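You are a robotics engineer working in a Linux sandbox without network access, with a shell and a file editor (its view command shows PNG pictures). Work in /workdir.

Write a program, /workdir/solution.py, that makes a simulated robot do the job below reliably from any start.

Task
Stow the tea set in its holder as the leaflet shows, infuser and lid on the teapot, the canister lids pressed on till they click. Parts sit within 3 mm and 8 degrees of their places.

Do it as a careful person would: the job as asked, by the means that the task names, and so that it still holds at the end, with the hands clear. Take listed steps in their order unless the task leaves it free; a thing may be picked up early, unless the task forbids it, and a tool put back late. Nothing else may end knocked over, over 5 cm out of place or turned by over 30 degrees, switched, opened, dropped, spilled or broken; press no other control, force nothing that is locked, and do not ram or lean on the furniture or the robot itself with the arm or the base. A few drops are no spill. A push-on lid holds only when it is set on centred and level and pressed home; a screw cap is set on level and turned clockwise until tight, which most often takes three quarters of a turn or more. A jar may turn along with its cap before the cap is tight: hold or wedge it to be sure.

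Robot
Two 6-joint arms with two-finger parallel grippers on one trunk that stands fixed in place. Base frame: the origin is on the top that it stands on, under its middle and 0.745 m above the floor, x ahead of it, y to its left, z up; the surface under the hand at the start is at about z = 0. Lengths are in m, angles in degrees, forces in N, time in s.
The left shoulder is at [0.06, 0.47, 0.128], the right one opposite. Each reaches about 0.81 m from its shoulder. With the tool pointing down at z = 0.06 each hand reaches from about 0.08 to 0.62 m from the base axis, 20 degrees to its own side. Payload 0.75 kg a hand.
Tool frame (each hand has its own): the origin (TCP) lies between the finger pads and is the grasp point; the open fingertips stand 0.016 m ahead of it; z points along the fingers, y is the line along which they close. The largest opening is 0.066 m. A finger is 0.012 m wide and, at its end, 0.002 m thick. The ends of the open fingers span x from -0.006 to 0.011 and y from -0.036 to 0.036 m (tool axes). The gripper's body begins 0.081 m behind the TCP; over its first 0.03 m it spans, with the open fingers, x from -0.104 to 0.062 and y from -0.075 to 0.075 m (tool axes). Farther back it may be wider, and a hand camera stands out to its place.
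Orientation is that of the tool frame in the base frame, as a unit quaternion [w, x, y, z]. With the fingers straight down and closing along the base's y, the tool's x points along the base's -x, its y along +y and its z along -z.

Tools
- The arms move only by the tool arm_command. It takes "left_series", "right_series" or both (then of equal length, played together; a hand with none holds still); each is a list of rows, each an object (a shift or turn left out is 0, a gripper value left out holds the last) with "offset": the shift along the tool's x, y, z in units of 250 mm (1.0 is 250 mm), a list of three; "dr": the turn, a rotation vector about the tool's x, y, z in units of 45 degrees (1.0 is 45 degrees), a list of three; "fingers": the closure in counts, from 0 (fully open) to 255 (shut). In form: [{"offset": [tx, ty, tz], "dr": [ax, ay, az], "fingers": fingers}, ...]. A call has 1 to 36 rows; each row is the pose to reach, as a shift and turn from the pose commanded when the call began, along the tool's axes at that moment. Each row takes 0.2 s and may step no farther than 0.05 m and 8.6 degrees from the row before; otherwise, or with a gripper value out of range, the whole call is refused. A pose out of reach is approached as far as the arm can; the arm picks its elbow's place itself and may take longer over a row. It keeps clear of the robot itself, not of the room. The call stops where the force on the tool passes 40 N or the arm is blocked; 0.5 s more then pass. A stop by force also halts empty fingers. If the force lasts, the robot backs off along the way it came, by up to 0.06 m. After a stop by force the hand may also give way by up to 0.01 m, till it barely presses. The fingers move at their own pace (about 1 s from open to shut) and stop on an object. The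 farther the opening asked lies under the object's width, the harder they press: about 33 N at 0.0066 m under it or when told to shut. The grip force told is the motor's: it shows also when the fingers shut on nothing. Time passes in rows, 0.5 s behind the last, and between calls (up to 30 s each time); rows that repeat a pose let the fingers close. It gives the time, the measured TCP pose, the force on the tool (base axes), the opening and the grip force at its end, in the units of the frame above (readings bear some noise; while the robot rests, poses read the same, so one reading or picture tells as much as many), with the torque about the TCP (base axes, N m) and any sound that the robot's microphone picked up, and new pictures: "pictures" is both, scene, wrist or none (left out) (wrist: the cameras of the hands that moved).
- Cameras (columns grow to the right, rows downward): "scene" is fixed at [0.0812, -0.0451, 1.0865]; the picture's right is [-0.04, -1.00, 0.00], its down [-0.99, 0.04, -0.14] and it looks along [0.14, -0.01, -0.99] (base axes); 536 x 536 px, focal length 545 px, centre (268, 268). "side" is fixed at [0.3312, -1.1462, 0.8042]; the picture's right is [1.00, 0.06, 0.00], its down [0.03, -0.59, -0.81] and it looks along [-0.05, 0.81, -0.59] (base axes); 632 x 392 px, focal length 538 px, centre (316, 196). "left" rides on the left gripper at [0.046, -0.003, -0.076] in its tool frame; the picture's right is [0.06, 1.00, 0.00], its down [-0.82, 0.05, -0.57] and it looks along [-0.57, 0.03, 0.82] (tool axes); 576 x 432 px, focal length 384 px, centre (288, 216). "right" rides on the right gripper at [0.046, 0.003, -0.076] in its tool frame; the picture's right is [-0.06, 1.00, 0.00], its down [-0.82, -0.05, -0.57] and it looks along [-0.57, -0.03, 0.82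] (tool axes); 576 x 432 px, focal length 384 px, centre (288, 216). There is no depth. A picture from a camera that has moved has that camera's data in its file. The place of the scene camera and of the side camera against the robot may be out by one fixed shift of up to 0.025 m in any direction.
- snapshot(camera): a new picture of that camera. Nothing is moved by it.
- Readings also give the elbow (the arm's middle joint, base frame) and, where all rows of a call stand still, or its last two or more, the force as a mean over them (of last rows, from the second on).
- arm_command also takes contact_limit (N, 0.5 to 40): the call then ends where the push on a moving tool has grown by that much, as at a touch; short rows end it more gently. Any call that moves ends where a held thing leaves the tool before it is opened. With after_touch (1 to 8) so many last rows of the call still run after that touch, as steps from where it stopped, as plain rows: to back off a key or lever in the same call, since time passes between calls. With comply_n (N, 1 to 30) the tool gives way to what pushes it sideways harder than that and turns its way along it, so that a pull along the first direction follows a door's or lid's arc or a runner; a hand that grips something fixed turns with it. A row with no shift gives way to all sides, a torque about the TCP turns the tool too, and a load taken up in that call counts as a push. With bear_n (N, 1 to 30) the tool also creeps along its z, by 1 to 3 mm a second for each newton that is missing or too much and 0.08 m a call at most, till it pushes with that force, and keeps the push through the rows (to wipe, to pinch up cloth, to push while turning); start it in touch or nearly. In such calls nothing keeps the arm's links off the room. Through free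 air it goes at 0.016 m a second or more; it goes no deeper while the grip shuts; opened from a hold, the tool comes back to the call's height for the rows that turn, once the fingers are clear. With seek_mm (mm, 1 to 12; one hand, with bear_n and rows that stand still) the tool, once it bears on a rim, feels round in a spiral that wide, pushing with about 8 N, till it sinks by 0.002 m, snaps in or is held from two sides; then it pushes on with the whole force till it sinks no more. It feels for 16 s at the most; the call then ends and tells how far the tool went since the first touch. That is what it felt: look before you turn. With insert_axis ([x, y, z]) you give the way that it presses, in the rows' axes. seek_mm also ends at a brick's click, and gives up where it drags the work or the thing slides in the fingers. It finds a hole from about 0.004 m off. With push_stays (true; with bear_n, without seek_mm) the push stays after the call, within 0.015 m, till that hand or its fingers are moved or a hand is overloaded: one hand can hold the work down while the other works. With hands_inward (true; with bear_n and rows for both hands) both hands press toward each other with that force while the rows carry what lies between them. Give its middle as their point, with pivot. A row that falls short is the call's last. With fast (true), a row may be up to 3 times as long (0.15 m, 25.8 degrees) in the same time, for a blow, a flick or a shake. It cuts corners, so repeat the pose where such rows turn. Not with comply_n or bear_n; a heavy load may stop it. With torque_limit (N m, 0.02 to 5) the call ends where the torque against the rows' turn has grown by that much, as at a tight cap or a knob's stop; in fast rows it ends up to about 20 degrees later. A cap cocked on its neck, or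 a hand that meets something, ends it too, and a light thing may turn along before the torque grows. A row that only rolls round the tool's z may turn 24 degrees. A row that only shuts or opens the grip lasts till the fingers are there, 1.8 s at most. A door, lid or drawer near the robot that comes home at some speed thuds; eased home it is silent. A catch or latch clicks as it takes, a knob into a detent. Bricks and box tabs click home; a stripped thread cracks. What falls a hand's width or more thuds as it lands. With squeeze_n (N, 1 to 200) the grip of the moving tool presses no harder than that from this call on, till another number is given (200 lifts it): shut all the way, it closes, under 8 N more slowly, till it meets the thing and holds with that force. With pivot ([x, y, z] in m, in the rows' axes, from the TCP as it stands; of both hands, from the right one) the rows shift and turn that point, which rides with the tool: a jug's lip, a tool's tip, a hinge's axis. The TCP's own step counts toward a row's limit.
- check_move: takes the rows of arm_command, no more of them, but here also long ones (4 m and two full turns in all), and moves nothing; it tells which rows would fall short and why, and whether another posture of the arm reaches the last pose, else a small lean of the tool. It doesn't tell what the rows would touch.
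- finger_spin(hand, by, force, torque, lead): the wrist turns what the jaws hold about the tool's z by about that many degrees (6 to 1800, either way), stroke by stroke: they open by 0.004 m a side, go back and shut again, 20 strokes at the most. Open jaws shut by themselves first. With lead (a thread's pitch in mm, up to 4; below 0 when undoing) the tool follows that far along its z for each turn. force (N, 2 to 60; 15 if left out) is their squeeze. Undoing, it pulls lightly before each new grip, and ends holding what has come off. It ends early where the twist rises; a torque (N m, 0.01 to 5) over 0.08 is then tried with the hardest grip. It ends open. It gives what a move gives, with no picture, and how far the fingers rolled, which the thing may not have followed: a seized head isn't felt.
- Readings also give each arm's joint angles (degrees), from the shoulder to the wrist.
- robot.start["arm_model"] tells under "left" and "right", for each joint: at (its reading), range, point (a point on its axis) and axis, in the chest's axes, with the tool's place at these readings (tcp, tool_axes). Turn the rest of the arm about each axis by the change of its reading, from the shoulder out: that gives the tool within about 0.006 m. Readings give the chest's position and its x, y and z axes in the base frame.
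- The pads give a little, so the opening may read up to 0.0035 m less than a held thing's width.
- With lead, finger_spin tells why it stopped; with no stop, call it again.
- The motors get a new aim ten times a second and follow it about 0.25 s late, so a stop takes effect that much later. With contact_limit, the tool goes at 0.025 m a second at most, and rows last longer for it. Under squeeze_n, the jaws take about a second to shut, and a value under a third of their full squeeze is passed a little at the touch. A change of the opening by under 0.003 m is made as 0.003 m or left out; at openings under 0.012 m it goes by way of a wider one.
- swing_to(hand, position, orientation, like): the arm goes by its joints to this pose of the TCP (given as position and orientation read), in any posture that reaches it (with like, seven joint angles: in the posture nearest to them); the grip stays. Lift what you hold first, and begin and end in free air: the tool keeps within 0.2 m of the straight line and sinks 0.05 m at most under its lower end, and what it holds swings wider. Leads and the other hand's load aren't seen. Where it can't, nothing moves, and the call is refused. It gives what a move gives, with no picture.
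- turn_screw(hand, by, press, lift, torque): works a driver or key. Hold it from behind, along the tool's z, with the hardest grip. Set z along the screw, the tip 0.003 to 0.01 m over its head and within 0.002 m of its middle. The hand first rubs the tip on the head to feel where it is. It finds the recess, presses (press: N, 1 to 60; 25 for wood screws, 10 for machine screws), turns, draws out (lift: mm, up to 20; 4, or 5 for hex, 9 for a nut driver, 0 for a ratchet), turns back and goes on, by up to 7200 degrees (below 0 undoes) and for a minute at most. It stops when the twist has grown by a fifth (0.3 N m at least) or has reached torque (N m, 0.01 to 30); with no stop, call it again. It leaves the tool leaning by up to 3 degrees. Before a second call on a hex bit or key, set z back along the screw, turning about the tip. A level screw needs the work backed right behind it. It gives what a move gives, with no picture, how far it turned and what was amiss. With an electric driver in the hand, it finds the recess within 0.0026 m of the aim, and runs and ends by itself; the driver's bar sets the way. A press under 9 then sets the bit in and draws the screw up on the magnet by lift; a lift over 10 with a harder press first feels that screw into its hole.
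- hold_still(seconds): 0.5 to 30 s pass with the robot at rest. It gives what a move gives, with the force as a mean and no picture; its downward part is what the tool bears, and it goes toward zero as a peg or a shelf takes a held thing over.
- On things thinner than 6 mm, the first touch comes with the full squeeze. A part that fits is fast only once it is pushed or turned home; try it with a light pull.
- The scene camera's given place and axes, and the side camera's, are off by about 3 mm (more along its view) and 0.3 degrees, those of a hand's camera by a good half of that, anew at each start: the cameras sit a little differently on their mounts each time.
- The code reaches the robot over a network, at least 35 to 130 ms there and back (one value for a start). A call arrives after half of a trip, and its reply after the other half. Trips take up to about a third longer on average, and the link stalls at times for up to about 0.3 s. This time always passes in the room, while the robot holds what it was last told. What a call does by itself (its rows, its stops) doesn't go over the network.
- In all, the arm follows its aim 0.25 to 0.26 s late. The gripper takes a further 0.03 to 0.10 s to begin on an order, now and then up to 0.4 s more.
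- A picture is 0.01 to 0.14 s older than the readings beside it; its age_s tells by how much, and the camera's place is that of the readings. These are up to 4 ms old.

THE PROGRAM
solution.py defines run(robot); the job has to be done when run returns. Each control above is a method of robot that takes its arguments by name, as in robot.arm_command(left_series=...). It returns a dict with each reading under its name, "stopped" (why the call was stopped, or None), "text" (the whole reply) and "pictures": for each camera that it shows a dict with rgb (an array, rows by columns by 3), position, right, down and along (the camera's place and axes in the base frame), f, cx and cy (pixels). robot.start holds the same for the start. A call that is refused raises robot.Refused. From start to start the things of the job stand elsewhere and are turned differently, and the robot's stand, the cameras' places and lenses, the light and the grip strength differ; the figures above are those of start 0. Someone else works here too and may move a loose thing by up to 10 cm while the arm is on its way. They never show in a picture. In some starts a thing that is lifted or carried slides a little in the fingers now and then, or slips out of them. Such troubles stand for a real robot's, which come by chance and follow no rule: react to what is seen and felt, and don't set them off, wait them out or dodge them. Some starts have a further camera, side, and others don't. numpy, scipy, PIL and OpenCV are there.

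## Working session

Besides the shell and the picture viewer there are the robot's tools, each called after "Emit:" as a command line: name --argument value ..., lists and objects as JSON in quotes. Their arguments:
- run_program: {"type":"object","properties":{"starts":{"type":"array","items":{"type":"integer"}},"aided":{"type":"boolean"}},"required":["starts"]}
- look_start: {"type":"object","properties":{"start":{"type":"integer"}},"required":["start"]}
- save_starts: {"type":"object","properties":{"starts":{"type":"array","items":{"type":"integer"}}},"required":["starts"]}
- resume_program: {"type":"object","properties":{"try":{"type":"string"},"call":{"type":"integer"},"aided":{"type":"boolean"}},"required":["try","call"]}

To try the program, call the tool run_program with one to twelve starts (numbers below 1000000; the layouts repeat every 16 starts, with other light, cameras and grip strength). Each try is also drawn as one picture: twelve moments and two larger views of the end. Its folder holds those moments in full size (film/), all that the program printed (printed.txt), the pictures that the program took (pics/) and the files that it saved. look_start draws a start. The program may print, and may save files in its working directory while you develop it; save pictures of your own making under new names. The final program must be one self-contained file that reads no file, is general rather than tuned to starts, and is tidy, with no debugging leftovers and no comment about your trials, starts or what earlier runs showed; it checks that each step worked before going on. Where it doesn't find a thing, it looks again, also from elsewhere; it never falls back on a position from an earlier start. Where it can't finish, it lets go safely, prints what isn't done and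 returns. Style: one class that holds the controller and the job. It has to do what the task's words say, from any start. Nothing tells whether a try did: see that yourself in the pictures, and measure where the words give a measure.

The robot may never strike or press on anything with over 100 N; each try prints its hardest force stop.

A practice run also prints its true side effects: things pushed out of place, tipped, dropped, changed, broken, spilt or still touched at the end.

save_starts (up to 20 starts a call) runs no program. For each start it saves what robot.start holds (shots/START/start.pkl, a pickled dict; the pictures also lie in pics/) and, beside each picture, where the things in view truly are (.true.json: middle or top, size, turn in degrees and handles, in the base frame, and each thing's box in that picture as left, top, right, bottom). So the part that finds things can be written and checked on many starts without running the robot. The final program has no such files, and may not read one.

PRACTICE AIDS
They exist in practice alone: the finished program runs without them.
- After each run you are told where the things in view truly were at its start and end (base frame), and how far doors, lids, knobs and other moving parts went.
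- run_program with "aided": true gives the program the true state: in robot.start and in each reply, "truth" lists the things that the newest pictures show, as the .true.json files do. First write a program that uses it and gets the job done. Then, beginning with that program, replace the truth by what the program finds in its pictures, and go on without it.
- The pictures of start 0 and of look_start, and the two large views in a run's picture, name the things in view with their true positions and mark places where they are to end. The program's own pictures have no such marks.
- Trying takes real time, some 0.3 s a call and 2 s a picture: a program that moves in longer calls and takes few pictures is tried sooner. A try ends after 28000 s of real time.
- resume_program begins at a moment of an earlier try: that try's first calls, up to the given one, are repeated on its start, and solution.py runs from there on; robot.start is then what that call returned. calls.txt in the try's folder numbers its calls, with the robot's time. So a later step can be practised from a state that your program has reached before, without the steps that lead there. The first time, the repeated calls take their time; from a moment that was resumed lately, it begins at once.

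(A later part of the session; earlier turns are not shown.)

```bash
cd /workdir; tail -n +5 runs/009_start13/dbg.txt | cut -c1-300
```

```text
===== teapot
plan 2.310642623677276 0.09089191999999979
left lean 9.999999999999975
  37   72.8 thing sup 0.44 n 160 [-1.34  3.52 -1.17 -0.07  0.01 -0.15] tilt 0.1
  39   75.4 thing sup 0.07 n 121 [ 0.23 -0.86 -0.04  0.01  0.01 -0.07] tilt 0.1
SETBACK the teapot is no longer under the hand
===== teapot
plan 2.1710730028267813 0.09073834000000014
left lean 9.999999999999975
  41   77.8 thing sup 0.52 n 160 [-2.12  3.71 -1.91 -0.01  0.02 -1.45] tilt 0.0
  43   80.3 thing sup 0.46 n 121 [ 0.18  0.25  0.17  0.01  0.03 -0.5 ] tilt 0.0
  43   80.3 steer [-1.53  0.85 -0.56  0.12  0.36  0.35]
  44   81.6 steer [-0.98 -0.31 -2.01 -0.2   0.27  0.53]
  45   82.9 steer [ 1.34 -0.54  0.99  0.22 -0.46 -0.08]
  46   85.2 steer [-1.05 -0.1  -0.25 -0.38 -0.08  0.31]
  47   86.7 gripped teapot w 59.2 [1.01 0.71 0.55 0.26 0.13 0.08]
  50   94.9 thing sup 0.49 n 139 [-0.01 -0.06  0.01 -0.13 -0.21  1.46] tilt 0.2
show [ 74.82   6.5   92.47 -11.18  37.2   15.24]
show [ 74.89   8.57  99.31 -16.29  25.64  20.68]
  57  113.5 thing sup 0.48 n 140 [-0.4  -0.12  0.2  -0.28  0.52 -0.22] tilt 0.9
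  57  113.5 holder sup 0.97 n 55 [-0.07 -0.29 -0.15 -0.03  0.02  0.03] doubt [0.31 0.32 0.32]
  59  115.6 thing sup 0.47 n 140 [-0.04 -0.63 -0.01 -1.14  0.17  0.69] tilt 1.6
  59  115.6 holder sup 0.89 n 72 [ 0.22 -0.4  -0.28 -0.07  0.02 -0.01] doubt [0.23 0.22 0.24]
  59  115.6 steer [-2.3   1.29 -3.91  0.63  1.45  0.48]
  60  117.0 steer [ 0.33  0.83 -0.75  0.05 -0.1   0.16]
  61  118.1 steer [-0.54 -1.14 -0.39 -0.57 -0.13  0.25]
  62  119.2 steer [-0.34  0.78 -0.36 -0.05 -0.15  0.18]
  64  122.1 lowered to 13.0 [ 0.29  0.03 15.56  0.38 -0.43  0.27] F [0.0, 1.2, -1.1] w 59.2
  65  124.3 lowered to -1.5 [ 1.11  0.8   1.92  0.76 -0.61  0.3 ] F [0.9, 1.7, 6.0] w 59.2
  69  129.8 thing sup 0.45 n 160 [ 0.82 -0.12  0.9  -2.08 -1.21 -0.85] tilt 2.3
  69  129.8 holder sup 0.99 n 140 [ 0.08 -0.8  -0.07 -0.1   0.    0.02] doubt [0.49 0.43 0.33]
seated [ 1.52  0.8   2.61 -1.33 -1.79 -0.6 ] [{'name': 'clay teapot', 'centre': [0.438, 0.05, 0.035], 'size': [0.107, 0.06, 0.045], 'yaw': -95.0, 'tilt': 0, 'foot_top_z': [0.012, 0.057]}]
===== infuser
plan 0.40817910445010647 0.06340606900000001
left lean 0.0
  71  134.2 thing sup 0.81 n 114 [ 2.44 -0.3   1.35 -0.03  0.   -0.  ] tilt 0.0
  73  136.3 thing sup 0.82 n 116 [ 0.02 -0.2  -0.36  0.    0.01  0.  ] tilt 0.0
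  73  136.3 steer [-0.71  0.16 -0.88  0.03  0.3   0.23]
  74  138.4 steer [ 0.5   0.84 -0.2   0.33 -0.18 -0.48]
  75  139.7 gripped infuser w 39.6 [ 0.2   0.67  0.8  -0.38  0.01  0.62]
  78  145.9 thing sup 0.90 n 103 [ 0.37  0.04 -0.26  0.33 -0.35 -0.  ] tilt 0.6
show [ 74.82   6.5   92.47 -11.18  37.2   15.24]
show [ 74.89   8.57  99.31 -16.29  25.64  20.68]
  85  161.8 thing sup 0.87 n 103 [-0.42 -0.14  0.07 -0.28  0.6  -0.  ] tilt 2.9
  85  161.8 holder sup 0.99 n 58 [-0.17 -0.11 -0.34 -0.02  0.01 -0.04] doubt [0.45 0.52 0.34]
  87  163.9 thing sup 0.87 n 103 [ 0.21 -0.06 -0.11 -0.1  -0.25  0.  ] tilt 1.9
  87  163.9 holder sup 0.99 n 52 [ 0.06 -0.25 -0.3  -0.01 -0.01 -0.07] doubt [0.38 0.44 0.29]
  87  163.9 steer [ 0.73  1.07 -3.71  0.27 -0.27 -0.34]
  88  165.4 steer [ 0.94 -1.78  4.73 -0.79  0.14  0.36]
  89  166.7 steer [-0.57  1.23 -5.97  0.36 -0.05  0.04]
  90  167.9 steer [ 0.61 -0.23  6.    0.02 -0.3  -0.42]
  92  171.1 lowered to 23.0 [-1.35 -1.13 23.47  0.09  0.29  0.57] F [2.7, -3.7, -0.4] w 39.6
  93  173.5 lowered to -1.5 [ 0.09 -1.07  3.26 -0.34  0.05  0.38] F [1.0, -1.8, 9.9] w 39.6
  95  175.6 thing sup 0.85 n 103 [ 0.26 -0.2  -0.09 -0.23 -0.33 -0.  ] tilt 2.7
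  95  175.6 holder sup 0.99 n 55 [ 0.05 -0.36 -0.54 -0.03  0.   -0.08] doubt [0.44 0.52 0.35]
  97  177.7 thing sup 0.86 n 103 [ 0.14  0.11  0.01  0.17 -0.22 -0.  ] tilt 1.6
  97  177.7 holder sup 0.99 n 52 [-0.14 -0.13 -0.4  -0.01 -0.   -0.06] doubt [0.38 0.43 0.28]
  97  177.7 steer [-0.84  2.31 -2.87  0.9  -0.11 -0.26]
  98  179.2 steer [ 0.58 -2.17  6.47 -0.73 -0.24  0.09]
  99  180.5 steer [-0.01  0.93 -2.81  0.36  0.09  0.1 ]
 100  181.7 steer [ 0.42 -1.52  4.87 -0.35 -0.16 -0.4 ]
 102  184.2 lowered to 23.0 [-0.98  0.91 24.83  0.38  0.23  0.64] F [2.5, -3.7, 0.5] w 39.6
 103  186.9 lowered to -1.5 [-0.05  2.08  3.23  0.2   0.04  0.36] F [-1.7, -0.7, 6.4] w 39.6
 105  188.9 thing sup 0.86 n 103 [-0.02 -0.31 -0.07 -0.48  0.05 -0.  ] tilt 2.6
 105  188.9 holder sup 0.99 n 56 [-0.23 -0.29 -0.08 -0.04  0.   -0.06] doubt [0.45 0.52 0.35]
 107  191.1 thing sup 0.85 n 103 [-0.27  0.16  0.24  0.19  0.26 -0.  ] tilt 2.3
 107  191.1 holder sup 0.99 n 51 [ 0.27 -0.36 -0.37 -0.01 -0.01 -0.09] doubt [0.38 0.43 0.29]
 107  191.1 steer [-1.07  0.61 -3.96  0.47  0.42 -0.26]
 108  192.5 steer [-0.66  0.72 -1.72  0.26  0.15  0.38]
 109  193.8 steer [ 0.73 -2.12  6.4  -0.56 -0.42 -0.05]
 110  195.1 steer [-1.63  2.46 -7.74  0.64  0.59 -0.47]
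 112  198.6 lowered to 23.0 [-0.67 -0.19 16.33 -0.2  -0.08  0.03] F [4.4, -4.8, -0.1] w 38.5
 113  200.9 lowered to -1.5 [ 0.61 -0.09  3.36 -0.2  -0.55 -0.08] F [0.8, -0.4, 8.1] w 38.5
 115  203.0 thing sup 0.89 n 102 [ 0.15  0.07 -0.16  0.43  0.3   0.  ] tilt 2.1
 115  203.0 holder sup 0.99 n 56 [-0.05 -0.29 -0.2  -0.04  0.   -0.08] doubt [0.45 0.54 0.36]
 117  205.0 thing sup 0.83 n 103 [ 0.22  0.05 -0.03  0.06 -0.29  0.  ] tilt 2.3
 117  205.0 holder sup 0.99 n 51 [-0.39 -0.21 -0.24 -0.01 -0.   -0.04] doubt [0.38 0.43 0.3 ]
 117  205.0 steer [-1.25  1.23 -3.91  0.19  0.29  0.12]
 118  206.5 steer [ 3.28 -1.41  1.16 -0.24 -0.53 -0.05]
 119  207.6 steer [-2.91 -0.53 -1.22  0.19  0.65 -0.29]
 120  208.7 steer [ 0.44  1.35 -0.8   0.64 -0.13 -0.28]
 122  211.8 lowered to 23.0 [-2.11 -0.2  17.72  0.24  0.18 -0.39] F [2.5, -4.5, 0.3] w 38.5
 123  214.1 lowered to -1.5 [-1.56 -0.16  3.   -0.04  0.01 -0.26] F [1.8, -1.9, 8.1] w 38.5
SETBACK the infuser does not go into its place
Traceback (most recent call last):
  File "solution.py", line 1109, in run
    here = s.insert(arm, name, plan.spin)
  File "solution.py", line 994, in insert
    raise Setback(f"the {arm.held.kind} does not go into its place")
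<run_path>.Setback: the infuser does not go into its place
```

```bash
cd /workdir; ls; ls src dev runs; wc -l src/*.py dev/*.py; cat src/a_geometry.py src/b_shapes.py
```

```text
dev
mont.py
pics
runs
shots
solution.py
src
start0
tt.py
v
dev:
base.py
build.py
cal4.py
core.py
devcls.py
errm.py
errm2.py
errm3.py
fing.py
fr.py
geo.py
holderfit.py
kin.py
leaf.py
refine.py
show.py
shp.py
t1.py
x_show.py

runs:
002_start0
003_start0
003_start5
003_start7
004_start13
005_start8
006_start13
007_start13
008_start13
009_start13

src:
a_geometry.py
b_shapes.py
c_edges.py
d_kinds.py
e_room.py
g_class.py
h_handling.py
  194 src/a_geometry.py
  114 src/b_shapes.py
  142 src/c_edges.py
   69 src/d_kinds.py
   92 src/e_room.py
  242 src/g_class.py
  157 src/h_handling.py
   41 dev/base.py
    4 dev/build.py
   43 dev/cal4.py
   11 dev/core.py
   63 dev/devcls.py
   12 dev/errm.py
   31 dev/errm2.py
   41 dev/errm3.py
   45 dev/fing.py
   20 dev/fr.py
   22 dev/geo.py
   94 dev/holderfit.py
   25 dev/kin.py
   11 dev/leaf.py
   26 dev/refine.py
   11 dev/show.py
   20 dev/shp.py
   10 dev/t1.py
   48 dev/x_show.py
 1588 total
"""Stows a tea set in its holder with two soft arms, guided by the hand cameras.

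The scene camera finds the things. The holder's pockets then serve as a calibration target that
tells where each hand truly is. Every thing is located again from close by before it is gripped,
measured in the hand, and lined up over its place before it is lowered.
Lengths are in metres; angles are in radians unless a name or a comment says degrees.
"""
import itertools
from types import SimpleNamespace as Record

import cv2
import numpy as np
from numpy.linalg import inv, norm
from scipy.optimize import least_squares
from scipy.spatial.transform import Rotation

MM = 0.001
DEG = np.pi / 180
HANDS = ("left", "right")
UP = np.array([0.0, 0.0, 1.0])


# ------------------------------------------------------------------------------------ geometry

def frame(position=(0, 0, 0), rotation=np.eye(3)):
    pose = np.eye(4)
    pose[:3, :3], pose[:3, 3] = rotation, position
    return pose


def about_y(angle):
    c, s = np.cos(angle), np.sin(angle)
    return np.array([[c, 0, s], [0, 1, 0], [-s, 0, c]])


def about_z(angle):
    c, s = np.cos(angle), np.sin(angle)
    return np.array([[c, -s, 0], [s, c, 0], [0, 0, 1]])


def standing(x, y, z=0.0, yaw=0.0):
    return frame((x, y, z), about_z(yaw))


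def raised(pose, height):
    return frame(height * UP) @ pose


def carried(pose, points):
    return np.asarray(points) @ pose[:3, :3].T + pose[:3, 3]


def rotation_of(vector):
    return cv2.Rodrigues(np.asarray(vector, float))[0]


def vector_of(rotation):
    return Rotation.from_matrix(rotation).as_rotvec()


def twisted(pose, twist, pivot):
    """The pose shifted by twist[:3] and turned by twist[3:] about the pivot."""
    rotation = rotation_of(twist[3:])
    return frame(pivot + twist[:3] - rotation @ pivot, rotation) @ pose


def between(start, end, share):
    turn = rotation_of(share * vector_of(start[:3, :3].T @ end[:3, :3]))
    return frame(start[:3, 3] + share * (end[:3, 3] - start[:3, 3]), start[:3, :3] @ turn)


def yaw_of(pose):
    return np.arctan2(pose[1, 0] - pose[0, 1], pose[0, 0] + pose[1, 1])


def tilt_of(pose):
    return np.arccos(np.clip(pose[2, 2], -1, 1))


def apart(a, b):
    """Level distance between two poses."""
    return norm(a[:2, 3] - b[:2, 3])


def wrapped(angle):
    return (angle + np.pi) % (2 * np.pi) - np.pi


def unit(vectors):
    return vectors / np.maximum(norm(vectors, axis=-1, keepdims=True), 1e-12)


def heading_of(tool):
    return np.arctan2(-tool[0, 1], tool[1, 1])


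def pointing_down(heading, lean=0.0):
    """Tool axes with the camera looking along `heading` and the fingers leaning that way."""
    return about_z(heading) @ about_y(np.pi - lean)


# ---------------------------------------------------------------------------------- kinematics

UPPER_ARM, FOREARM, HAND_LENGTH = np.hypot(0.3, 0.06), 0.3, 0.1997
ELBOW_BEND = np.arctan2(0.06, 0.3)
SHOULDER = {"left": np.array([0.06, 0.47, 0.128]), "right": np.array([0.06, -0.47, 0.128])}
JOINT_RANGE = DEG * np.array([[-130, 130], [-98, 66], [28, 172], [-100, 100], [12, 121], [-168, 168]])


def forward(hand, joints):
    """Tool pose for the joints: waist, shoulder, elbow, forearm roll, wrist pitch, wrist roll."""
    waist = about_z(joints[0])
    forearm = waist @ about_y(joints[1] + joints[2])
    tool = forearm @ about_z(joints[3]) @ about_y(joints[4]) @ about_z(joints[5])
    elbow = SHOULDER[hand] + UPPER_ARM * waist @ about_y(joints[1] + ELBOW_BEND)[:, 2]
    return frame(elbow + FOREARM * forearm[:, 2] + HAND_LENGTH * tool[:, 2], tool)


def inverse(hand, pose):
    """Joints for a tool pose, elbow up; a pose beyond reach gives the stretched arm."""
    wrist = pose[:3, 3] - HAND_LENGTH * pose[:3, 2] - SHOULDER[hand]
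    cosine = (wrist @ wrist - UPPER_ARM ** 2 - FOREARM ** 2) / (2 * UPPER_ARM * FOREARM)
    bend = np.arccos(np.clip(cosine, -1, 1))
    waist = np.arctan2(wrist[1], wrist[0])
    upper = (np.arctan2(np.hypot(wrist[0], wrist[1]), wrist[2])
             - np.arctan2(FOREARM * np.sin(bend), UPPER_ARM + FOREARM * np.cos(bend)))
    rest = (about_z(waist) @ about_y(upper + bend)).T @ pose[:3, :3]
    return np.array([waist, upper - ELBOW_BEND, bend + ELBOW_BEND, np.arctan2(rest[1, 2], rest[0, 2]),
                     np.arccos(np.clip(rest[2, 2], -1, 1)), np.arctan2(rest[2, 1], -rest[2, 0])])


def in_range(joints):
    return bool(np.all(joints > JOINT_RANGE[:, 0]) and np.all(joints < JOINT_RANGE[:, 1]))


def sag(hand, joints):
    """How far gravity pulls each joint beyond its aim."""
    upper, fore = np.sin(joints[1] + ELBOW_BEND), np.sin(joints[1] + joints[2])
    outward = forward(hand, joints)[:3, 2] @ about_z(joints[0])[:, 0]
    return DEG * np.array([0, 0.7 * upper + 0.75 * fore, 0.55 * fore, 0, 0.8 * outward, 0])


FRICTION = DEG * np.array([0.25, 0.65, 0.55, 0.28, 0.15, 0.45])
# An arm's error: six joint offsets, six joint gains, the shift and turn of its base, the turn of its camera.
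ERROR_SPREAD = np.r_[DEG * np.array([1.5, 1.5, 1.5, 4, 3, 3]), [0.7 * DEG] * 6, 0.015, 0.015, 0.005,
                     DEG * np.array([0.7, 0.7, 0.7]), [0.25 * DEG] * 3]


def true_tool(hand, joints, error):
    joints = joints + error[:6] + error[6:12] * np.sin(joints - [0, 0, 1.5, 0, 1.5, 0])
    return twisted(forward(hand, joints), error[12:18], SHOULDER[hand])


def true_joints(hand, pose, error, rounds=2):
    """The joint readings at which the tool truly has this pose."""
    base = twisted(np.eye(4), error[12:18], SHOULDER[hand])
    wanted = joints = inverse(hand, inv(base) @ pose)
    for _ in range(rounds):
        joints = wanted - error[:6] - error[6:12] * np.sin(joints - [0, 0, 1.5, 0, 1.5, 0])
    return joints


def eased(way, start, end, stride):
    """Poses along way(0..1) that start and end softly and lie no farther apart than the stride."""
    probes = [start] + [way(share) for share in (0.25, 0.5, 0.75)] + [end]
    length = sum(max(norm(b[:3, 3] - a[:3, 3]) / stride, norm(vector_of(a[:3, :3].T @ b[:3, :3])) / (7 * DEG))
                 for a, b in zip(probes, probes[1:]))
    count = int(np.ceil(length)) + (3 if length > 1 else 1)
    speeds = np.minimum(np.minimum(np.arange(count) + 1, count - np.arange(count)), 3)
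    return [way(share) for share in np.cumsum(speeds) / speeds.sum()]


def straight(start, end, stride=0.03):
    return eased(lambda share: between(start, end, share), start, end, stride)


def swing(hand, start, end, pull):
    """A way round the shoulder, drawn in by `pull` at its middle; the wrist keeps within its turn."""
    def polar(pose):
        x, y, z = pose[:3, 3] - SHOULDER[hand]
        bearing, heading = np.arctan2(y, x), heading_of(pose)
        return np.array([np.hypot(x, y), bearing, z, wrapped(heading - bearing)]), frame(
            rotation=about_z(-heading) @ pose[:3, :3])

    (first, first_lean), (last, last_lean) = polar(start), polar(end)

    def way(share):
        radius, bearing, z, turn = first + share * (last - first)
        radius -= pull * np.sin(np.pi * share)
        return frame(SHOULDER[hand] + (radius * np.cos(bearing), radius * np.sin(bearing), z),
                     about_z(bearing + turn)) @ between(first_lean, last_lean, share)

    return eased(way, start, end, 0.035)


# -------------------------------------------------------------------------------------- shapes
# An outline is a pair of arrays, edge points and their tangents, for a given place of the eye.

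def ring_edges(radius, height, count, centre=(0, 0)):
    angles = (np.arange(count) + 0.5) * 2 * np.pi / count
    c, s = np.cos(angles), np.sin(angles)
    return np.c_[centre[0] + radius * c, centre[1] + radius * s, np.full(count, height)], np.c_[-s, c, 0 * c]


def line_edges(corners, spacing):
    """Points along a polyline, clear of its corners."""
    points, tangents = [], []
    for start, end in zip(corners, corners[1:]):
        count = max(1, round(norm(end - start) / spacing))
        points.append(start + np.outer((np.arange(count) + 0.5) / count, end - start))
        tangents.append(np.tile(unit(end - start), (count, 1)))
    return np.vstack(points), np.vstack(tangents)


def joined(outlines):
    return np.vstack([points for points, _ in outlines]), np.vstack([tangents for _, tangents in outlines])


def turned_shape(profile, rings, tubes=(), lip=None):
    """A body of revolution from its outer profile and crease rings, each as (radius, height) in mm.

    Tubes (handle, spout) are rows of x, z and radius; a lip (its reach and half angle) draws the top
    rings out along x.
    """
    profile, rings = MM * np.array(profile, float), MM * np.array(rings, float)
    tubes = [MM * np.array(tube, float) for tube in tubes]
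    top = profile[-1, 1]
    wall, way = line_edges(np.c_[profile, 0 * profile[:, 0]], 2 * MM)
    creases = [ring_edges(radius, height, round(radius / MM * 2.2)) for radius, height in rings]
    if lip:
        for points, tangents in creases:
            if points[0, 2] > top - 2 * MM:
                angles = np.arctan2(points[:, 1], points[:, 0])
                points[:, :2] += unit(points[:, :2]) * MM * lip[0] * np.exp(-(angles[:, None] / (DEG * lip[1])) ** 2)
                tangents[:] = unit(np.roll(points, -1, 0) - np.roll(points, 1, 0))
    axes = [line_edges(np.c_[tube[:, 0], 0 * tube[:, 0], tube[:, 1], tube[:, 2]], 2.5 * MM) for tube in tubes]

    def outline(eye):
        cosine = (wall[:, 0] - (wall[:, 1] - eye[2]) * way[:, 0] / np.maximum(way[:, 1], 1e-6)) / np.hypot(*eye[:2])
        grazed = abs(cosine) < 0.98
        pieces = list(creases)
        for side in (1, -1):
            angles = np.arctan2(eye[1], eye[0]) + side * np.arccos(cosine[grazed])
            out = np.c_[np.cos(angles), np.sin(angles), 0 * angles]
            points = out * wall[grazed, :1] + UP * wall[grazed, 1:2]
            pieces.append((points, np.cross(unit(eye - points), out * way[grazed, 1:2] - UP * way[grazed, :1])))
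            for middle, along in axes:
                flank = unit(np.cross(along[:, :3], eye - middle[:, :3]))
                pieces.append((middle[:, :3] + side * middle[:, 3:] * flank, unit(along[:, :3])))
        points, tangents = joined(pieces)
        ray = points[:, None] + unit(eye - points)[:, None] * MM * np.array([1.5, 3, 5, 8, 12, 17, 23, 30, 40])[:, None]
        solid = np.interp(ray[..., 2], profile[:, 1], profile[:, 0], left=0, right=0) - 0.2 * MM
        shown = ~np.any(np.hypot(ray[..., 0], ray[..., 1]) < solid, 1)
        return points[shown], tangents[shown]

    hull = [ring_edges(radius, height, 16)[0] for radius, height in profile]
    return Record(outline=outline, rising=False, hull=np.vstack(hull + [middle[:, :3] for middle, _ in axes]),
                  radius=profile[:, 0].max(), height=top, profile=profile)


HOLDER_TOP = 0.030
HOLDER_HALF = np.array([0.118, 0.165])
ROW_Y = (0.111, 0.037, -0.037, -0.111)
POCKETS = {"black canister": (0.076, 0.130, 0.02177), "teapot": (0.076, 0.048, 0.0314),
           "pitcher": (0.076, -0.051, 0.02527), "gold canister": (0.076, -0.130, 0.02177),
           **{f"aroma cup {n}": (0.011, y, 0.01633) for n, y in enumerate(ROW_Y)},
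           **{f"tasting cup {n}": (-0.049, y, 0.02396) for n, y in enumerate(ROW_Y)}}


def holder_shape(filled=()):
    """The edges of the holder's top, without the filled pockets; the wood lies to their right."""
    def cut(*corners, spacing=3.5 * MM):
        return line_edges(np.array([(x * MM, y * MM, HOLDER_TOP) for x, y in corners]), spacing)

    pieces = [ring_edges(radius, HOLDER_TOP, round(radius / MM * 1.8), (x, y))
              for name, (x, y, radius) in POCKETS.items() if name != "teapot" and name not in filled]
    if "teapot" not in filled:
        corners = [(76 + 31.4 * np.cos(a), 48 + 31.4 * np.sin(a)) for a in DEG * np.arange(-60, 241, 30)]
        pieces += [cut(*corners), cut((71.4, 16), (71.4, -7.6), (80.6, -7.6), (80.6, 16))]
    if "tongs" not in filled:
        pieces.append(cut((-91.2, 71.25), (-100.8, 71.25), (-107.8, -71.25), (-84.2, -71.25), (-91.2, 71.25)))
    sides = (((118, 148), (118, -148)), ((101, -165), (-101, -165)), ((-118, -148), (-118, 148)), ((-101, 165), (101, 165)))
    edges = joined(pieces + [cut(*side, spacing=6 * MM) for side in sides])
    return Record(outline=lambda eye: edges, rising=True)



def flat_shape(*polylines, spacing):
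    edges = joined([line_edges(MM * np.array(corners, float), MM * spacing) for corners in polylines])
    return Record(outline=lambda eye: edges, rising=False)


def on_fingers(points, opening):
    """Points of a finger (mm; y counts outward from its pad) on both fingers, in tool axes."""
    points = MM * np.array(points, float) + (0, opening / 2, 0)
    return points, points * (1, -1, 1)


def fingers_shape(opening):
    edges = joined([line_edges(side, 2 * MM) for corners in (
        [(8.3, 0.1, 16), (-1.6, 0.1, 16), (-20, 5.2, -35)], [(8.3, 4.2, 14), (12.2, 12.1, -5)])
        for side in on_fingers(corners, opening)])
    return Record(outline=lambda eye: edges, rising=False)


FINGER_BLADE = [(8.3, 0, 16), (-1.6, 0, 16), (8, 3.4, 16), (-20, 5.2, -35), (19.5, 27, -41), (16, 6, -41), (-20, 27, -35)]
FINGER_BASE = [(x, y, z) for x, z in ((21, -40), (26, -46), (28, -60), (-20, -40)) for y in (7, 70)]
LEAFLET_HALF, LEAFLET_LENGTH, LEAFLET_LEAN = 0.21, 0.31, 30 * DEG
```

```bash
cd /workdir; cat src/c_edges.py src/d_kinds.py src/e_room.py
```

```text
# ------------------------------------------------------------------------------- edge matching

def camera_pose(picture):
    u, _, v = np.linalg.svd(np.array([picture["right"], picture["down"], picture["along"]], float).T)
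    return frame(picture["position"], u @ v)


def make_view(picture, pose):
    """A picture made ready for matching, taken from `pose`."""
    rgb = cv2.GaussianBlur(picture["rgb"].astype(np.float32), (0, 0), 0.7)
    return Record(rgb=rgb, pose=pose, f=picture["f"], centre=np.array([picture["cx"], picture["cy"]], float),
                  hidden=np.zeros(rgb.shape[:2], np.uint8), strength=None)


def project(view, points):
    local = (np.asarray(points) - view.pose[:3, 3]) @ view.pose[:3, :3]
    return view.centre + view.f * local[..., :2] / np.maximum(local[..., 2:], 0.005)


def on_level(view, pixels, height):
    """Where the rays through the pixels meet a level plane."""
    flat = (np.asarray(pixels, float) - view.centre) / view.f
    rays = np.concatenate([flat, np.ones(flat.shape[:-1] + (1,))], -1) @ view.pose[:3, :3].T
    return view.pose[:3, 3] + rays * (height - view.pose[2, 3]) / np.minimum(rays[..., 2:], -1e-3)


def sample(image, pixels):
    """Bilinear samples of an image at a two-dimensional array of pixels."""
    return cv2.remap(image, (pixels - 0.5).astype(np.float32), None, cv2.INTER_LINEAR,
                     borderMode=cv2.BORDER_REPLICATE)


def in_sight(view, pixels, border=3):
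    rows, columns = view.hidden.shape
    u, v = pixels[..., 0], pixels[..., 1]
    inside = (u > border) & (u < columns - border) & (v > border) & (v < rows - border)
    return inside & (view.hidden[np.clip(v, 0, rows - 1).astype(int), np.clip(u, 0, columns - 1).astype(int)] == 0)


def hide(view, points, margin):
    """Marks what lies behind the convex hull of the points as not to be seen."""
    hull = cv2.convexHull(np.clip(project(view, points), -5000, 5000).astype(np.int32))
    cv2.fillConvexPoly(view.hidden, hull, 1)
    cv2.polylines(view.hidden, [hull], True, 1, 2 * margin)


def edge_strength(view):
    """How clearly an edge runs across each of eight directions, 0 to 1, for every pixel."""
    if view.strength is None:
        dx, dy = (cv2.Sobel(np.log(view.rgb + 20), cv2.CV_32F, *order) * 0.375 for order in ((1, 0), (0, 1)))
        xx, xy, yy = ((a * b).sum(2) for a, b in ((dx, dx), (dx, dy), (dy, dy)))
        maps = []
        for angle in np.arange(8) * np.pi / 8:
            c, s = np.cos(angle), np.sin(angle)
            across, along = c * c * xx + 2 * c * s * xy + s * s * yy, s * s * xx - 2 * c * s * xy + c * c * yy
            maps.append(cv2.GaussianBlur(np.maximum(across - along, 0) / (xx + yy + 0.04), (0, 0), 0.8))
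        view.strength = np.array(maps)
    return view.strength


def outline_in(view, shape, pose, pivot):
    """The shape's edge points as pixels, with their normals and their change for a small twist."""
    points, tangents = shape.outline(carried(inv(pose), view.pose[:3, 3]))
    world = carried(pose, points)
    pixels = project(view, world)
    along = unit(project(view, world + 1e-4 * tangents @ pose[:3, :3].T) - pixels)
    motions = [np.broadcast_to(axis, world.shape) for axis in np.eye(3)]
    motions += [np.cross(axis, world - pivot) for axis in np.eye(3)]
    change = np.stack([(project(view, world + 1e-5 * motion) - pixels) / 1e-5 for motion in motions], -1)
    ahead = (world - view.pose[:3, 3]) @ view.pose[:3, 2] > 0.02
    return pixels[ahead], np.c_[-along[:, 1], along[:, 0]][ahead], change[ahead]


def search_edges(view, shape, spread, pivot):
    """Coarse search within twice the spread for the twist that matches the edges best."""
    pixels, normals, change = outline_in(view, shape, np.eye(4), pivot)
    rows, columns = view.hidden.shape
    near = np.flatnonzero(np.all(abs(pixels - view.centre) < view.centre + 30, 1))
    if len(near) < 12:
        return np.zeros(6)
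    near = near[np.linspace(0, len(near) - 1, min(len(near), 110)).astype(int)]
    pixels, normals, change = pixels[near], normals[near], change[near] * spread
    _, sizes, ways = np.linalg.svd(np.einsum("nk,nkj->nj", normals, change), full_matrices=False)
    counts = np.clip(np.round(2 * sizes[:3] / np.sqrt(len(near)) / 1.2), 0, 40).astype(int)
    while np.prod(2 * counts + 1) > 20000:
        counts = counts * 7 // 8
    steps = np.stack(np.meshgrid(*[np.arange(-n, n + 1) * 2 / max(n, 1) for n in counts]), -1).reshape(-1, 3)
    moved = (steps @ (change @ ways[:3].T).reshape(-1, 3).T).astype(np.float32).reshape(len(steps), -1, 2) + pixels
    u, v = np.clip(moved[..., 0], 0, columns - 1).astype(int), np.clip(moved[..., 1], 0, rows - 1).astype(int)
    direction = np.round(np.arctan2(normals[:, 1], normals[:, 0]) * 8 / np.pi).astype(int) % 8
    score = np.where(in_sight(view, moved), edge_strength(view)[direction, v, u], 0.15).mean(1)
    return steps[np.argmax(score - 0.004 * (steps ** 2).sum(1))] @ ways[:3] * spread


def nearest_edges(view, pixels, normals, reach, rising):
    """Offset and clearness of the edge near each pixel; with `rising`, only where red rises."""
    offsets = np.arange(-reach - 2, reach + 2.01, 0.5)
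    profile = sample(view.rgb, pixels[:, None] + offsets[:, None] * normals[:, None])
    step = profile[:, 4:] - profile[:, :-4]
    step = np.maximum(1.7 * step[..., 0], 0) if rising else norm(step, axis=2)
    left, middle, right = step[:, :-2], step[:, 1:-1], step[:, 2:]
    offsets = offsets[3:-3]
    contrast = (middle >= left) * (middle > right) * middle / (profile[:, 3:-3].mean(2) + 20)
    merit = contrast / (contrast + 0.3) * np.exp(-0.5 * (offsets / reach) ** 2)
    best = np.arange(len(pixels)), merit.argmax(1)
    bend = np.minimum(left[best] - 2 * middle[best] + right[best], -1e-6)
    found = offsets[best[1]] + np.clip(0.25 * (left[best] - right[best]) / bend, -0.5, 0.5)
    return found, contrast[best] ** 2 / (contrast[best] ** 2 + 0.1 ** 2)


def fit_edges(view, shape, guess, spread, pivot=None, search=True, reach=4):
    """Fits the shape's pose to the picture's edges, held to the guess by the spread.

    The spread is a shift (mm) and a turn (degrees) about the pivot, in the shape's own axes. Gives the
    pose, the share of the visible outline that lies on edges, the number of visible points, and how
    uncertain the shift and turn still are.
    """
    spread = np.maximum(np.r_[MM * np.array(spread[:3]), DEG * np.array(spread[3:])], 1e-7)
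    pivot = np.zeros(3) if pivot is None else carried(inv(guess), pivot)
    if search:
        edge_strength(view)
    view = Record(**{**vars(view), "pose": inv(guess) @ view.pose})
    twist = search_edges(view, shape, spread, pivot) if search else np.zeros(6)
    fit = Record(pose=guess, support=0.0, seen=0, doubt=spread)
    for reach in [r for r in (20, 16, 12, 9, 7, 5, 4, 3, 3, 2, 2) if r <= reach]:
        pixels, normals, change = outline_in(view, shape, twisted(np.eye(4), twist, pivot), pivot + twist[:3])
        seen = in_sight(view, pixels)
        if seen.sum() < 12:
            return fit
        slope = np.einsum("nk,nkj->nj", normals[seen], change[seen])
        offsets, clear = nearest_edges(view, pixels[seen], normals[seen], reach, shape.rising)
        step = np.zeros(6)
        for scale in (0.6, 0.4, 0.3):
            weight = clear / (1 + ((offsets - slope @ step) / (scale * reach)) ** 2) ** 2
            information = 0.5 * (slope.T * weight) @ slope + np.diag(spread ** -2)
            step = np.linalg.solve(information, 0.5 * (slope.T * weight) @ offsets - twist / spread ** 2)
        twist = twist + step
    support = np.mean(clear * (abs(offsets - slope @ step) < 1.0))
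    return Record(pose=guess @ twisted(np.eye(4), twist, pivot), support=support, seen=int(seen.sum()),
                  doubt=np.sqrt(np.diag(inv(information))))



# --------------------------------------------------------------------------------- the tea set

def tongs_shape():
    """Two slats on edge that meet at -x."""
    slats = [MM * np.array([[(-70, side * inner, z), (70, side * (inner + 7.6), z)] for inner in (0, 3.2) for z in (0, 16)])
             for side in (1, -1)]

    def outline(eye):
        pieces = []
        for side, (inner_foot, inner_top, outer_foot, outer_top) in zip((1, -1), slats):
            pieces += [line_edges(np.array([inner_top[0], inner_top[1], outer_top[1], outer_top[0], inner_top[0]]), 3 * MM)]
            if side * eye[1] > 0.02:
                pieces.append(line_edges(outer_foot, 3 * MM))
        return joined(pieces)

    return Record(outline=outline, rising=False, hull=np.reshape(slats, (-1, 3)), radius=0.006, height=0.016)


def kind(shape, colour, tip, width, turns=None, posts=()):
    """`tip`: height of the fingertips and `width`: the opening in a grip (mm). `turns`: the headings
    (degrees) from which a thing that is not round may be gripped. `posts`: x, radius, top of what juts out."""
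    return Record(shape=shape, colour=colour, tip=tip * MM, width=width * MM, turns=turns,
                  posts=MM * np.array(posts, float).reshape(-1, 3))


CANISTER = turned_shape([(21, 0), (21, 51), (19.3, 51.01), (19.3, 60)], [(19.3, 60), (18.3, 60), (21, 51), (21, 0)])
CANISTER_LID = turned_shape([(21.3, 0), (21.3, 14)], [(21.3, 14), (21.3, 0)])
KINDS = {
    "teapot": kind(turned_shape([(17, 0), (24, 6), (28.5, 14), (30, 22), (28.5, 31), (24, 39), (18.7, 45)], [(18.7, 45), (17.4, 44)],
                                tubes=[[(28, 33, 2.7), (42, 36, 2.7), (50, 31, 2.7), (50, 22, 2.7), (42, 14, 2.7), (28, 12, 2.7)],
                                       [(-29, 22, 5), (-42, 28, 4), (-52, 40, 3)]]),
                   "clay", 19, 60, turns=(0, 15, -15, 30, -30, 180, 165, -165, 150, -150), posts=[(42, 12, 39), (-43, 12, 43)]),
    "infuser": kind(turned_shape([(15, 0), (15, 30), (20.25, 30.01), (20.25, 38)], [(20.25, 38), (14.4, 38), (13.2, 36.8)]),
                    "steel", 31.5, 40.5),
    "teapot lid": kind(turned_shape([(12, 0), (12, 5), (20.45, 5.01), (20.45, 7), (6, 13), (6.5, 20), (5, 26)], [(20.45, 7)]),
                       "clay", 15, 13),
    "pitcher": kind(turned_shape([(18, 0), (23, 8), (24.5, 22), (22, 42), (22, 52), (24.5, 60)], [(24.5, 60), (22, 60)], lip=(5, 14)),
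                    "blue", 26, 49, turns=(0, 15, -15, 30, -30, 45, -45, 180, 165, -165, 150, -150, 135, -135)),
    "black canister": kind(CANISTER, "black", 35, 42),
    "gold canister": kind(CANISTER, "gold", 35, 42),
    "black lid": kind(CANISTER_LID, "black", 3, 42.6),
    "gold lid": kind(CANISTER_LID, "gold", 3, 42.6),
    "aroma cup": kind(turned_shape([(14.5, 0), (16.36, 50)], [(16.36, 50), (13.2, 50), (14.5, 0)]), "white", 34, 32.7),
    "tasting cup": kind(turned_shape([(17, 0), (22, 6), (24.4, 36)], [(24.4, 36), (21.3, 36)]), "green", 24, 48.7),
    "tongs": kind(tongs_shape(), "clay", 9, 14, turns=(0, 180), posts=[(x, 9 + x / 18, 16) for x in range(-63, 64, 14)]),
}


def place(kind, depth, pocket=None, yaw=0, on=None, height=None):
    """A place in a pocket of the holder or `on` another part; the part sinks in by `depth` (mm)."""
    x, y = POCKETS[pocket][:2] if pocket in POCKETS else pocket or (0, 0)
    return Record(kind=kind, depth=depth * MM, on=on,
                  pose=standing(x, y, HOLDER_TOP - depth * MM if on is None else height * MM, yaw * DEG))


# In the leaflet's order.
PLACES = {
    "teapot": place("teapot", 20, "teapot", yaw=-90),
    "infuser": place("infuser", 30, on="teapot", height=15),
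    "teapot lid": place("teapot lid", 5, on="infuser", height=33),
    "pitcher": place("pitcher", 22, "pitcher", yaw=-90),
    **{name: place(name, 22, name) for name in ("black canister", "gold canister")},
    **{f"{colour} lid": place(f"{colour} lid", 9, on=f"{colour} canister", height=51) for colour in ("black", "gold")},
    **{f"aroma cup {n}": place("aroma cup", 22, f"aroma cup {n}") for n in range(4)},
    **{f"tasting cup {n}": place("tasting cup", 20, f"tasting cup {n}") for n in range(4)},
    "tongs": place("tongs", 7, (-0.096, 0), yaw=-90),
}


# ------------------------------------------------------------------------------------ the room

BACK_WALL, NEAREST_LEFT_WALL = 0.685, 0.58
PAD = np.array([0.003, 0, 0.010])
FULL_OPENING = 0.066
FINGER_EDGES = np.vstack([np.linspace(tip, root, 9) for tip, root in (
    ((8.3, 0, 16), (16, 7, -60)), ((-1.6, 0, 16), (-29, 8, -60)),
    ((8.3, 3.4, 16), (23, 35, -60)), ((-1.6, 3.4, 16), (-29, 30, -60)))] + [[(26, 42, -46), (26, 20, -46), (-15, 42, -46)]])
GRIPPER_BODY = MM * np.array(
    [(x, y, z) for z in (-81, -111) for x in (-40, -13, 13, 40) for y in range(-75, 76, 25)]
    + [(x, y, z) for z in (-81, -111) for x in (-104, -82, -60, 65) for y in (-28, 0, 28)]
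    + [(64, y, -64) for y in (-22, 0, 22)]
    + [(45 * x, 45 * y, z) for z in (-150, -200) for x, y in ((1, 0), (-1, 0), (0, 1), (0, -1))], float)
# Posts are upright cylinders: x, y, radius, top. These are the camera mast and the feet of the arms.
ROBOT_POSTS = np.array([(0, 0, 0.058, 0.085), (-0.005, 0, 0.04, 0.9)] + [
    (x, y, radius, top) for y in (0.47, -0.47)
    for x, radius, top in ((0.06, 0.112, 0.015), (0.06, 0.078, 0.11), (0.06, 0.066, 0.18), (-0.08, 0.075, 0.085))])


def posts_of(thing):
    kind, pose = KINDS[thing.kind], thing.pose
    radius, height = kind.shape.radius, kind.shape.height
    if tilt_of(pose) < 15 * DEG:
        posts = np.vstack([(0, radius, height), kind.posts])
        tops = carried(pose, posts[:, :1] * (1, 0, 0) + posts[:, 2:] * UP)
        return np.c_[tops[:, :2], posts[:, 1], tops[:, 2]]
    points = carried(pose, kind.shape.hull)
    return np.c_[points[:, :2], np.full(len(points), 4 * MM), np.full(len(points), points[:, 2].max())]


def clearance(room, points):
    """Each point's distance from the holder, the leaflet, the posts and the walls."""
    def outside(*gaps):
        gaps = np.array(gaps)
        return np.where(gaps.max(0) > 0, norm(np.maximum(gaps, 0), axis=0), gaps.max(0))

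    posts = outside(norm(points[:, None, :2] - room.posts[:, :2], axis=2) - room.posts[:, 2], points[:, 2:] - room.posts[:, 3])
    x, y, z = carried(inv(room.leaflet), points).T
    leaflet = outside(z * np.sin(LEAFLET_LEAN) - x * np.cos(LEAFLET_LEAN), abs(y) - room.leaflet_half, z - 0.285) - 8 * MM
    x, y, z = carried(inv(room.holder), points).T
    holder = outside(abs(x) - HOLDER_HALF[0], abs(y) - HOLDER_HALF[1], z - HOLDER_TOP)
    return np.min([posts.min(1), leaflet, holder, BACK_WALL - points[:, 0], room.left_wall - points[:, 1]], 0)


def hand_clearance(room, hand, pose, joints, opening, load=None):
    """The least room left round the arm, its gripper and the points of a load (in tool axes).

    The fingertips may come close to the table and to the holder's top.
    """
    fingers = carried(pose, np.vstack(on_fingers(FINGER_EDGES, opening)))
    body = carried(pose, GRIPPER_BODY)
    upper_arm = about_z(joints[0]) @ about_y(joints[1] + ELBOW_BEND)[:, 2]
    elbow = SHOULDER[hand] + UPPER_ARM * upper_arm
    forearm = np.linspace(elbow, pose[:3, 3] - HAND_LENGTH * pose[:3, 2], 5)
    along = np.clip((body - SHOULDER[hand]) @ upper_arm, 0, UPPER_ARM)
    over_holder = np.all(abs(carried(inv(room.holder), fingers)[:, :2]) < HOLDER_HALF, 1)
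    floor = HOLDER_TOP * over_holder
    above = fingers[:, 2] - floor
    fingers[:, 2] += over_holder * np.clip(0.015 - above, 0, 0.015) * (above > -MM)
    gaps = [clearance(room, np.vstack([fingers, body])).min() , above.min() + 0.012, body[:, 2].min() - 0.005,
            clearance(room, forearm).min() - 0.04, room.left_wall - elbow[1] - 0.065,
            norm(body - SHOULDER[hand] - np.outer(along, upper_arm), axis=1).min() - 0.04]
    if load is not None:
        load = carried(pose, load)
        gaps += [clearance(room, load).min(), load[:, 2].min()]
    return min(gaps)


LEANS = (0, 10, -10, 18, -18, 25, -25, 32, -32)
HOVER = 0.018


def grip_on(kind, turn, lean):
    """The tool's pose in the thing's axes."""
    rotation = pointing_down(turn, lean)
    return frame(UP * (kind.tip + 0.006 * np.cos(lean) + 0.005 * abs(np.sin(lean))) - rotation @ PAD, rotation)


def look_at(kind, tool):
    """The pose behind a grip from which the camera has the whole thing in view."""
    length = np.ptp(kind.shape.hull[:, 0])
    return tool @ frame((max(0.4 * length - 0.015, 0), 0, kind.tip - kind.shape.height - 0.03 - 0.4 * length))


def wide(kind):
    return min(kind.width + 0.016, FULL_OPENING)


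def loose(kind):
    return min(kind.width + 0.009, FULL_OPENING)
```

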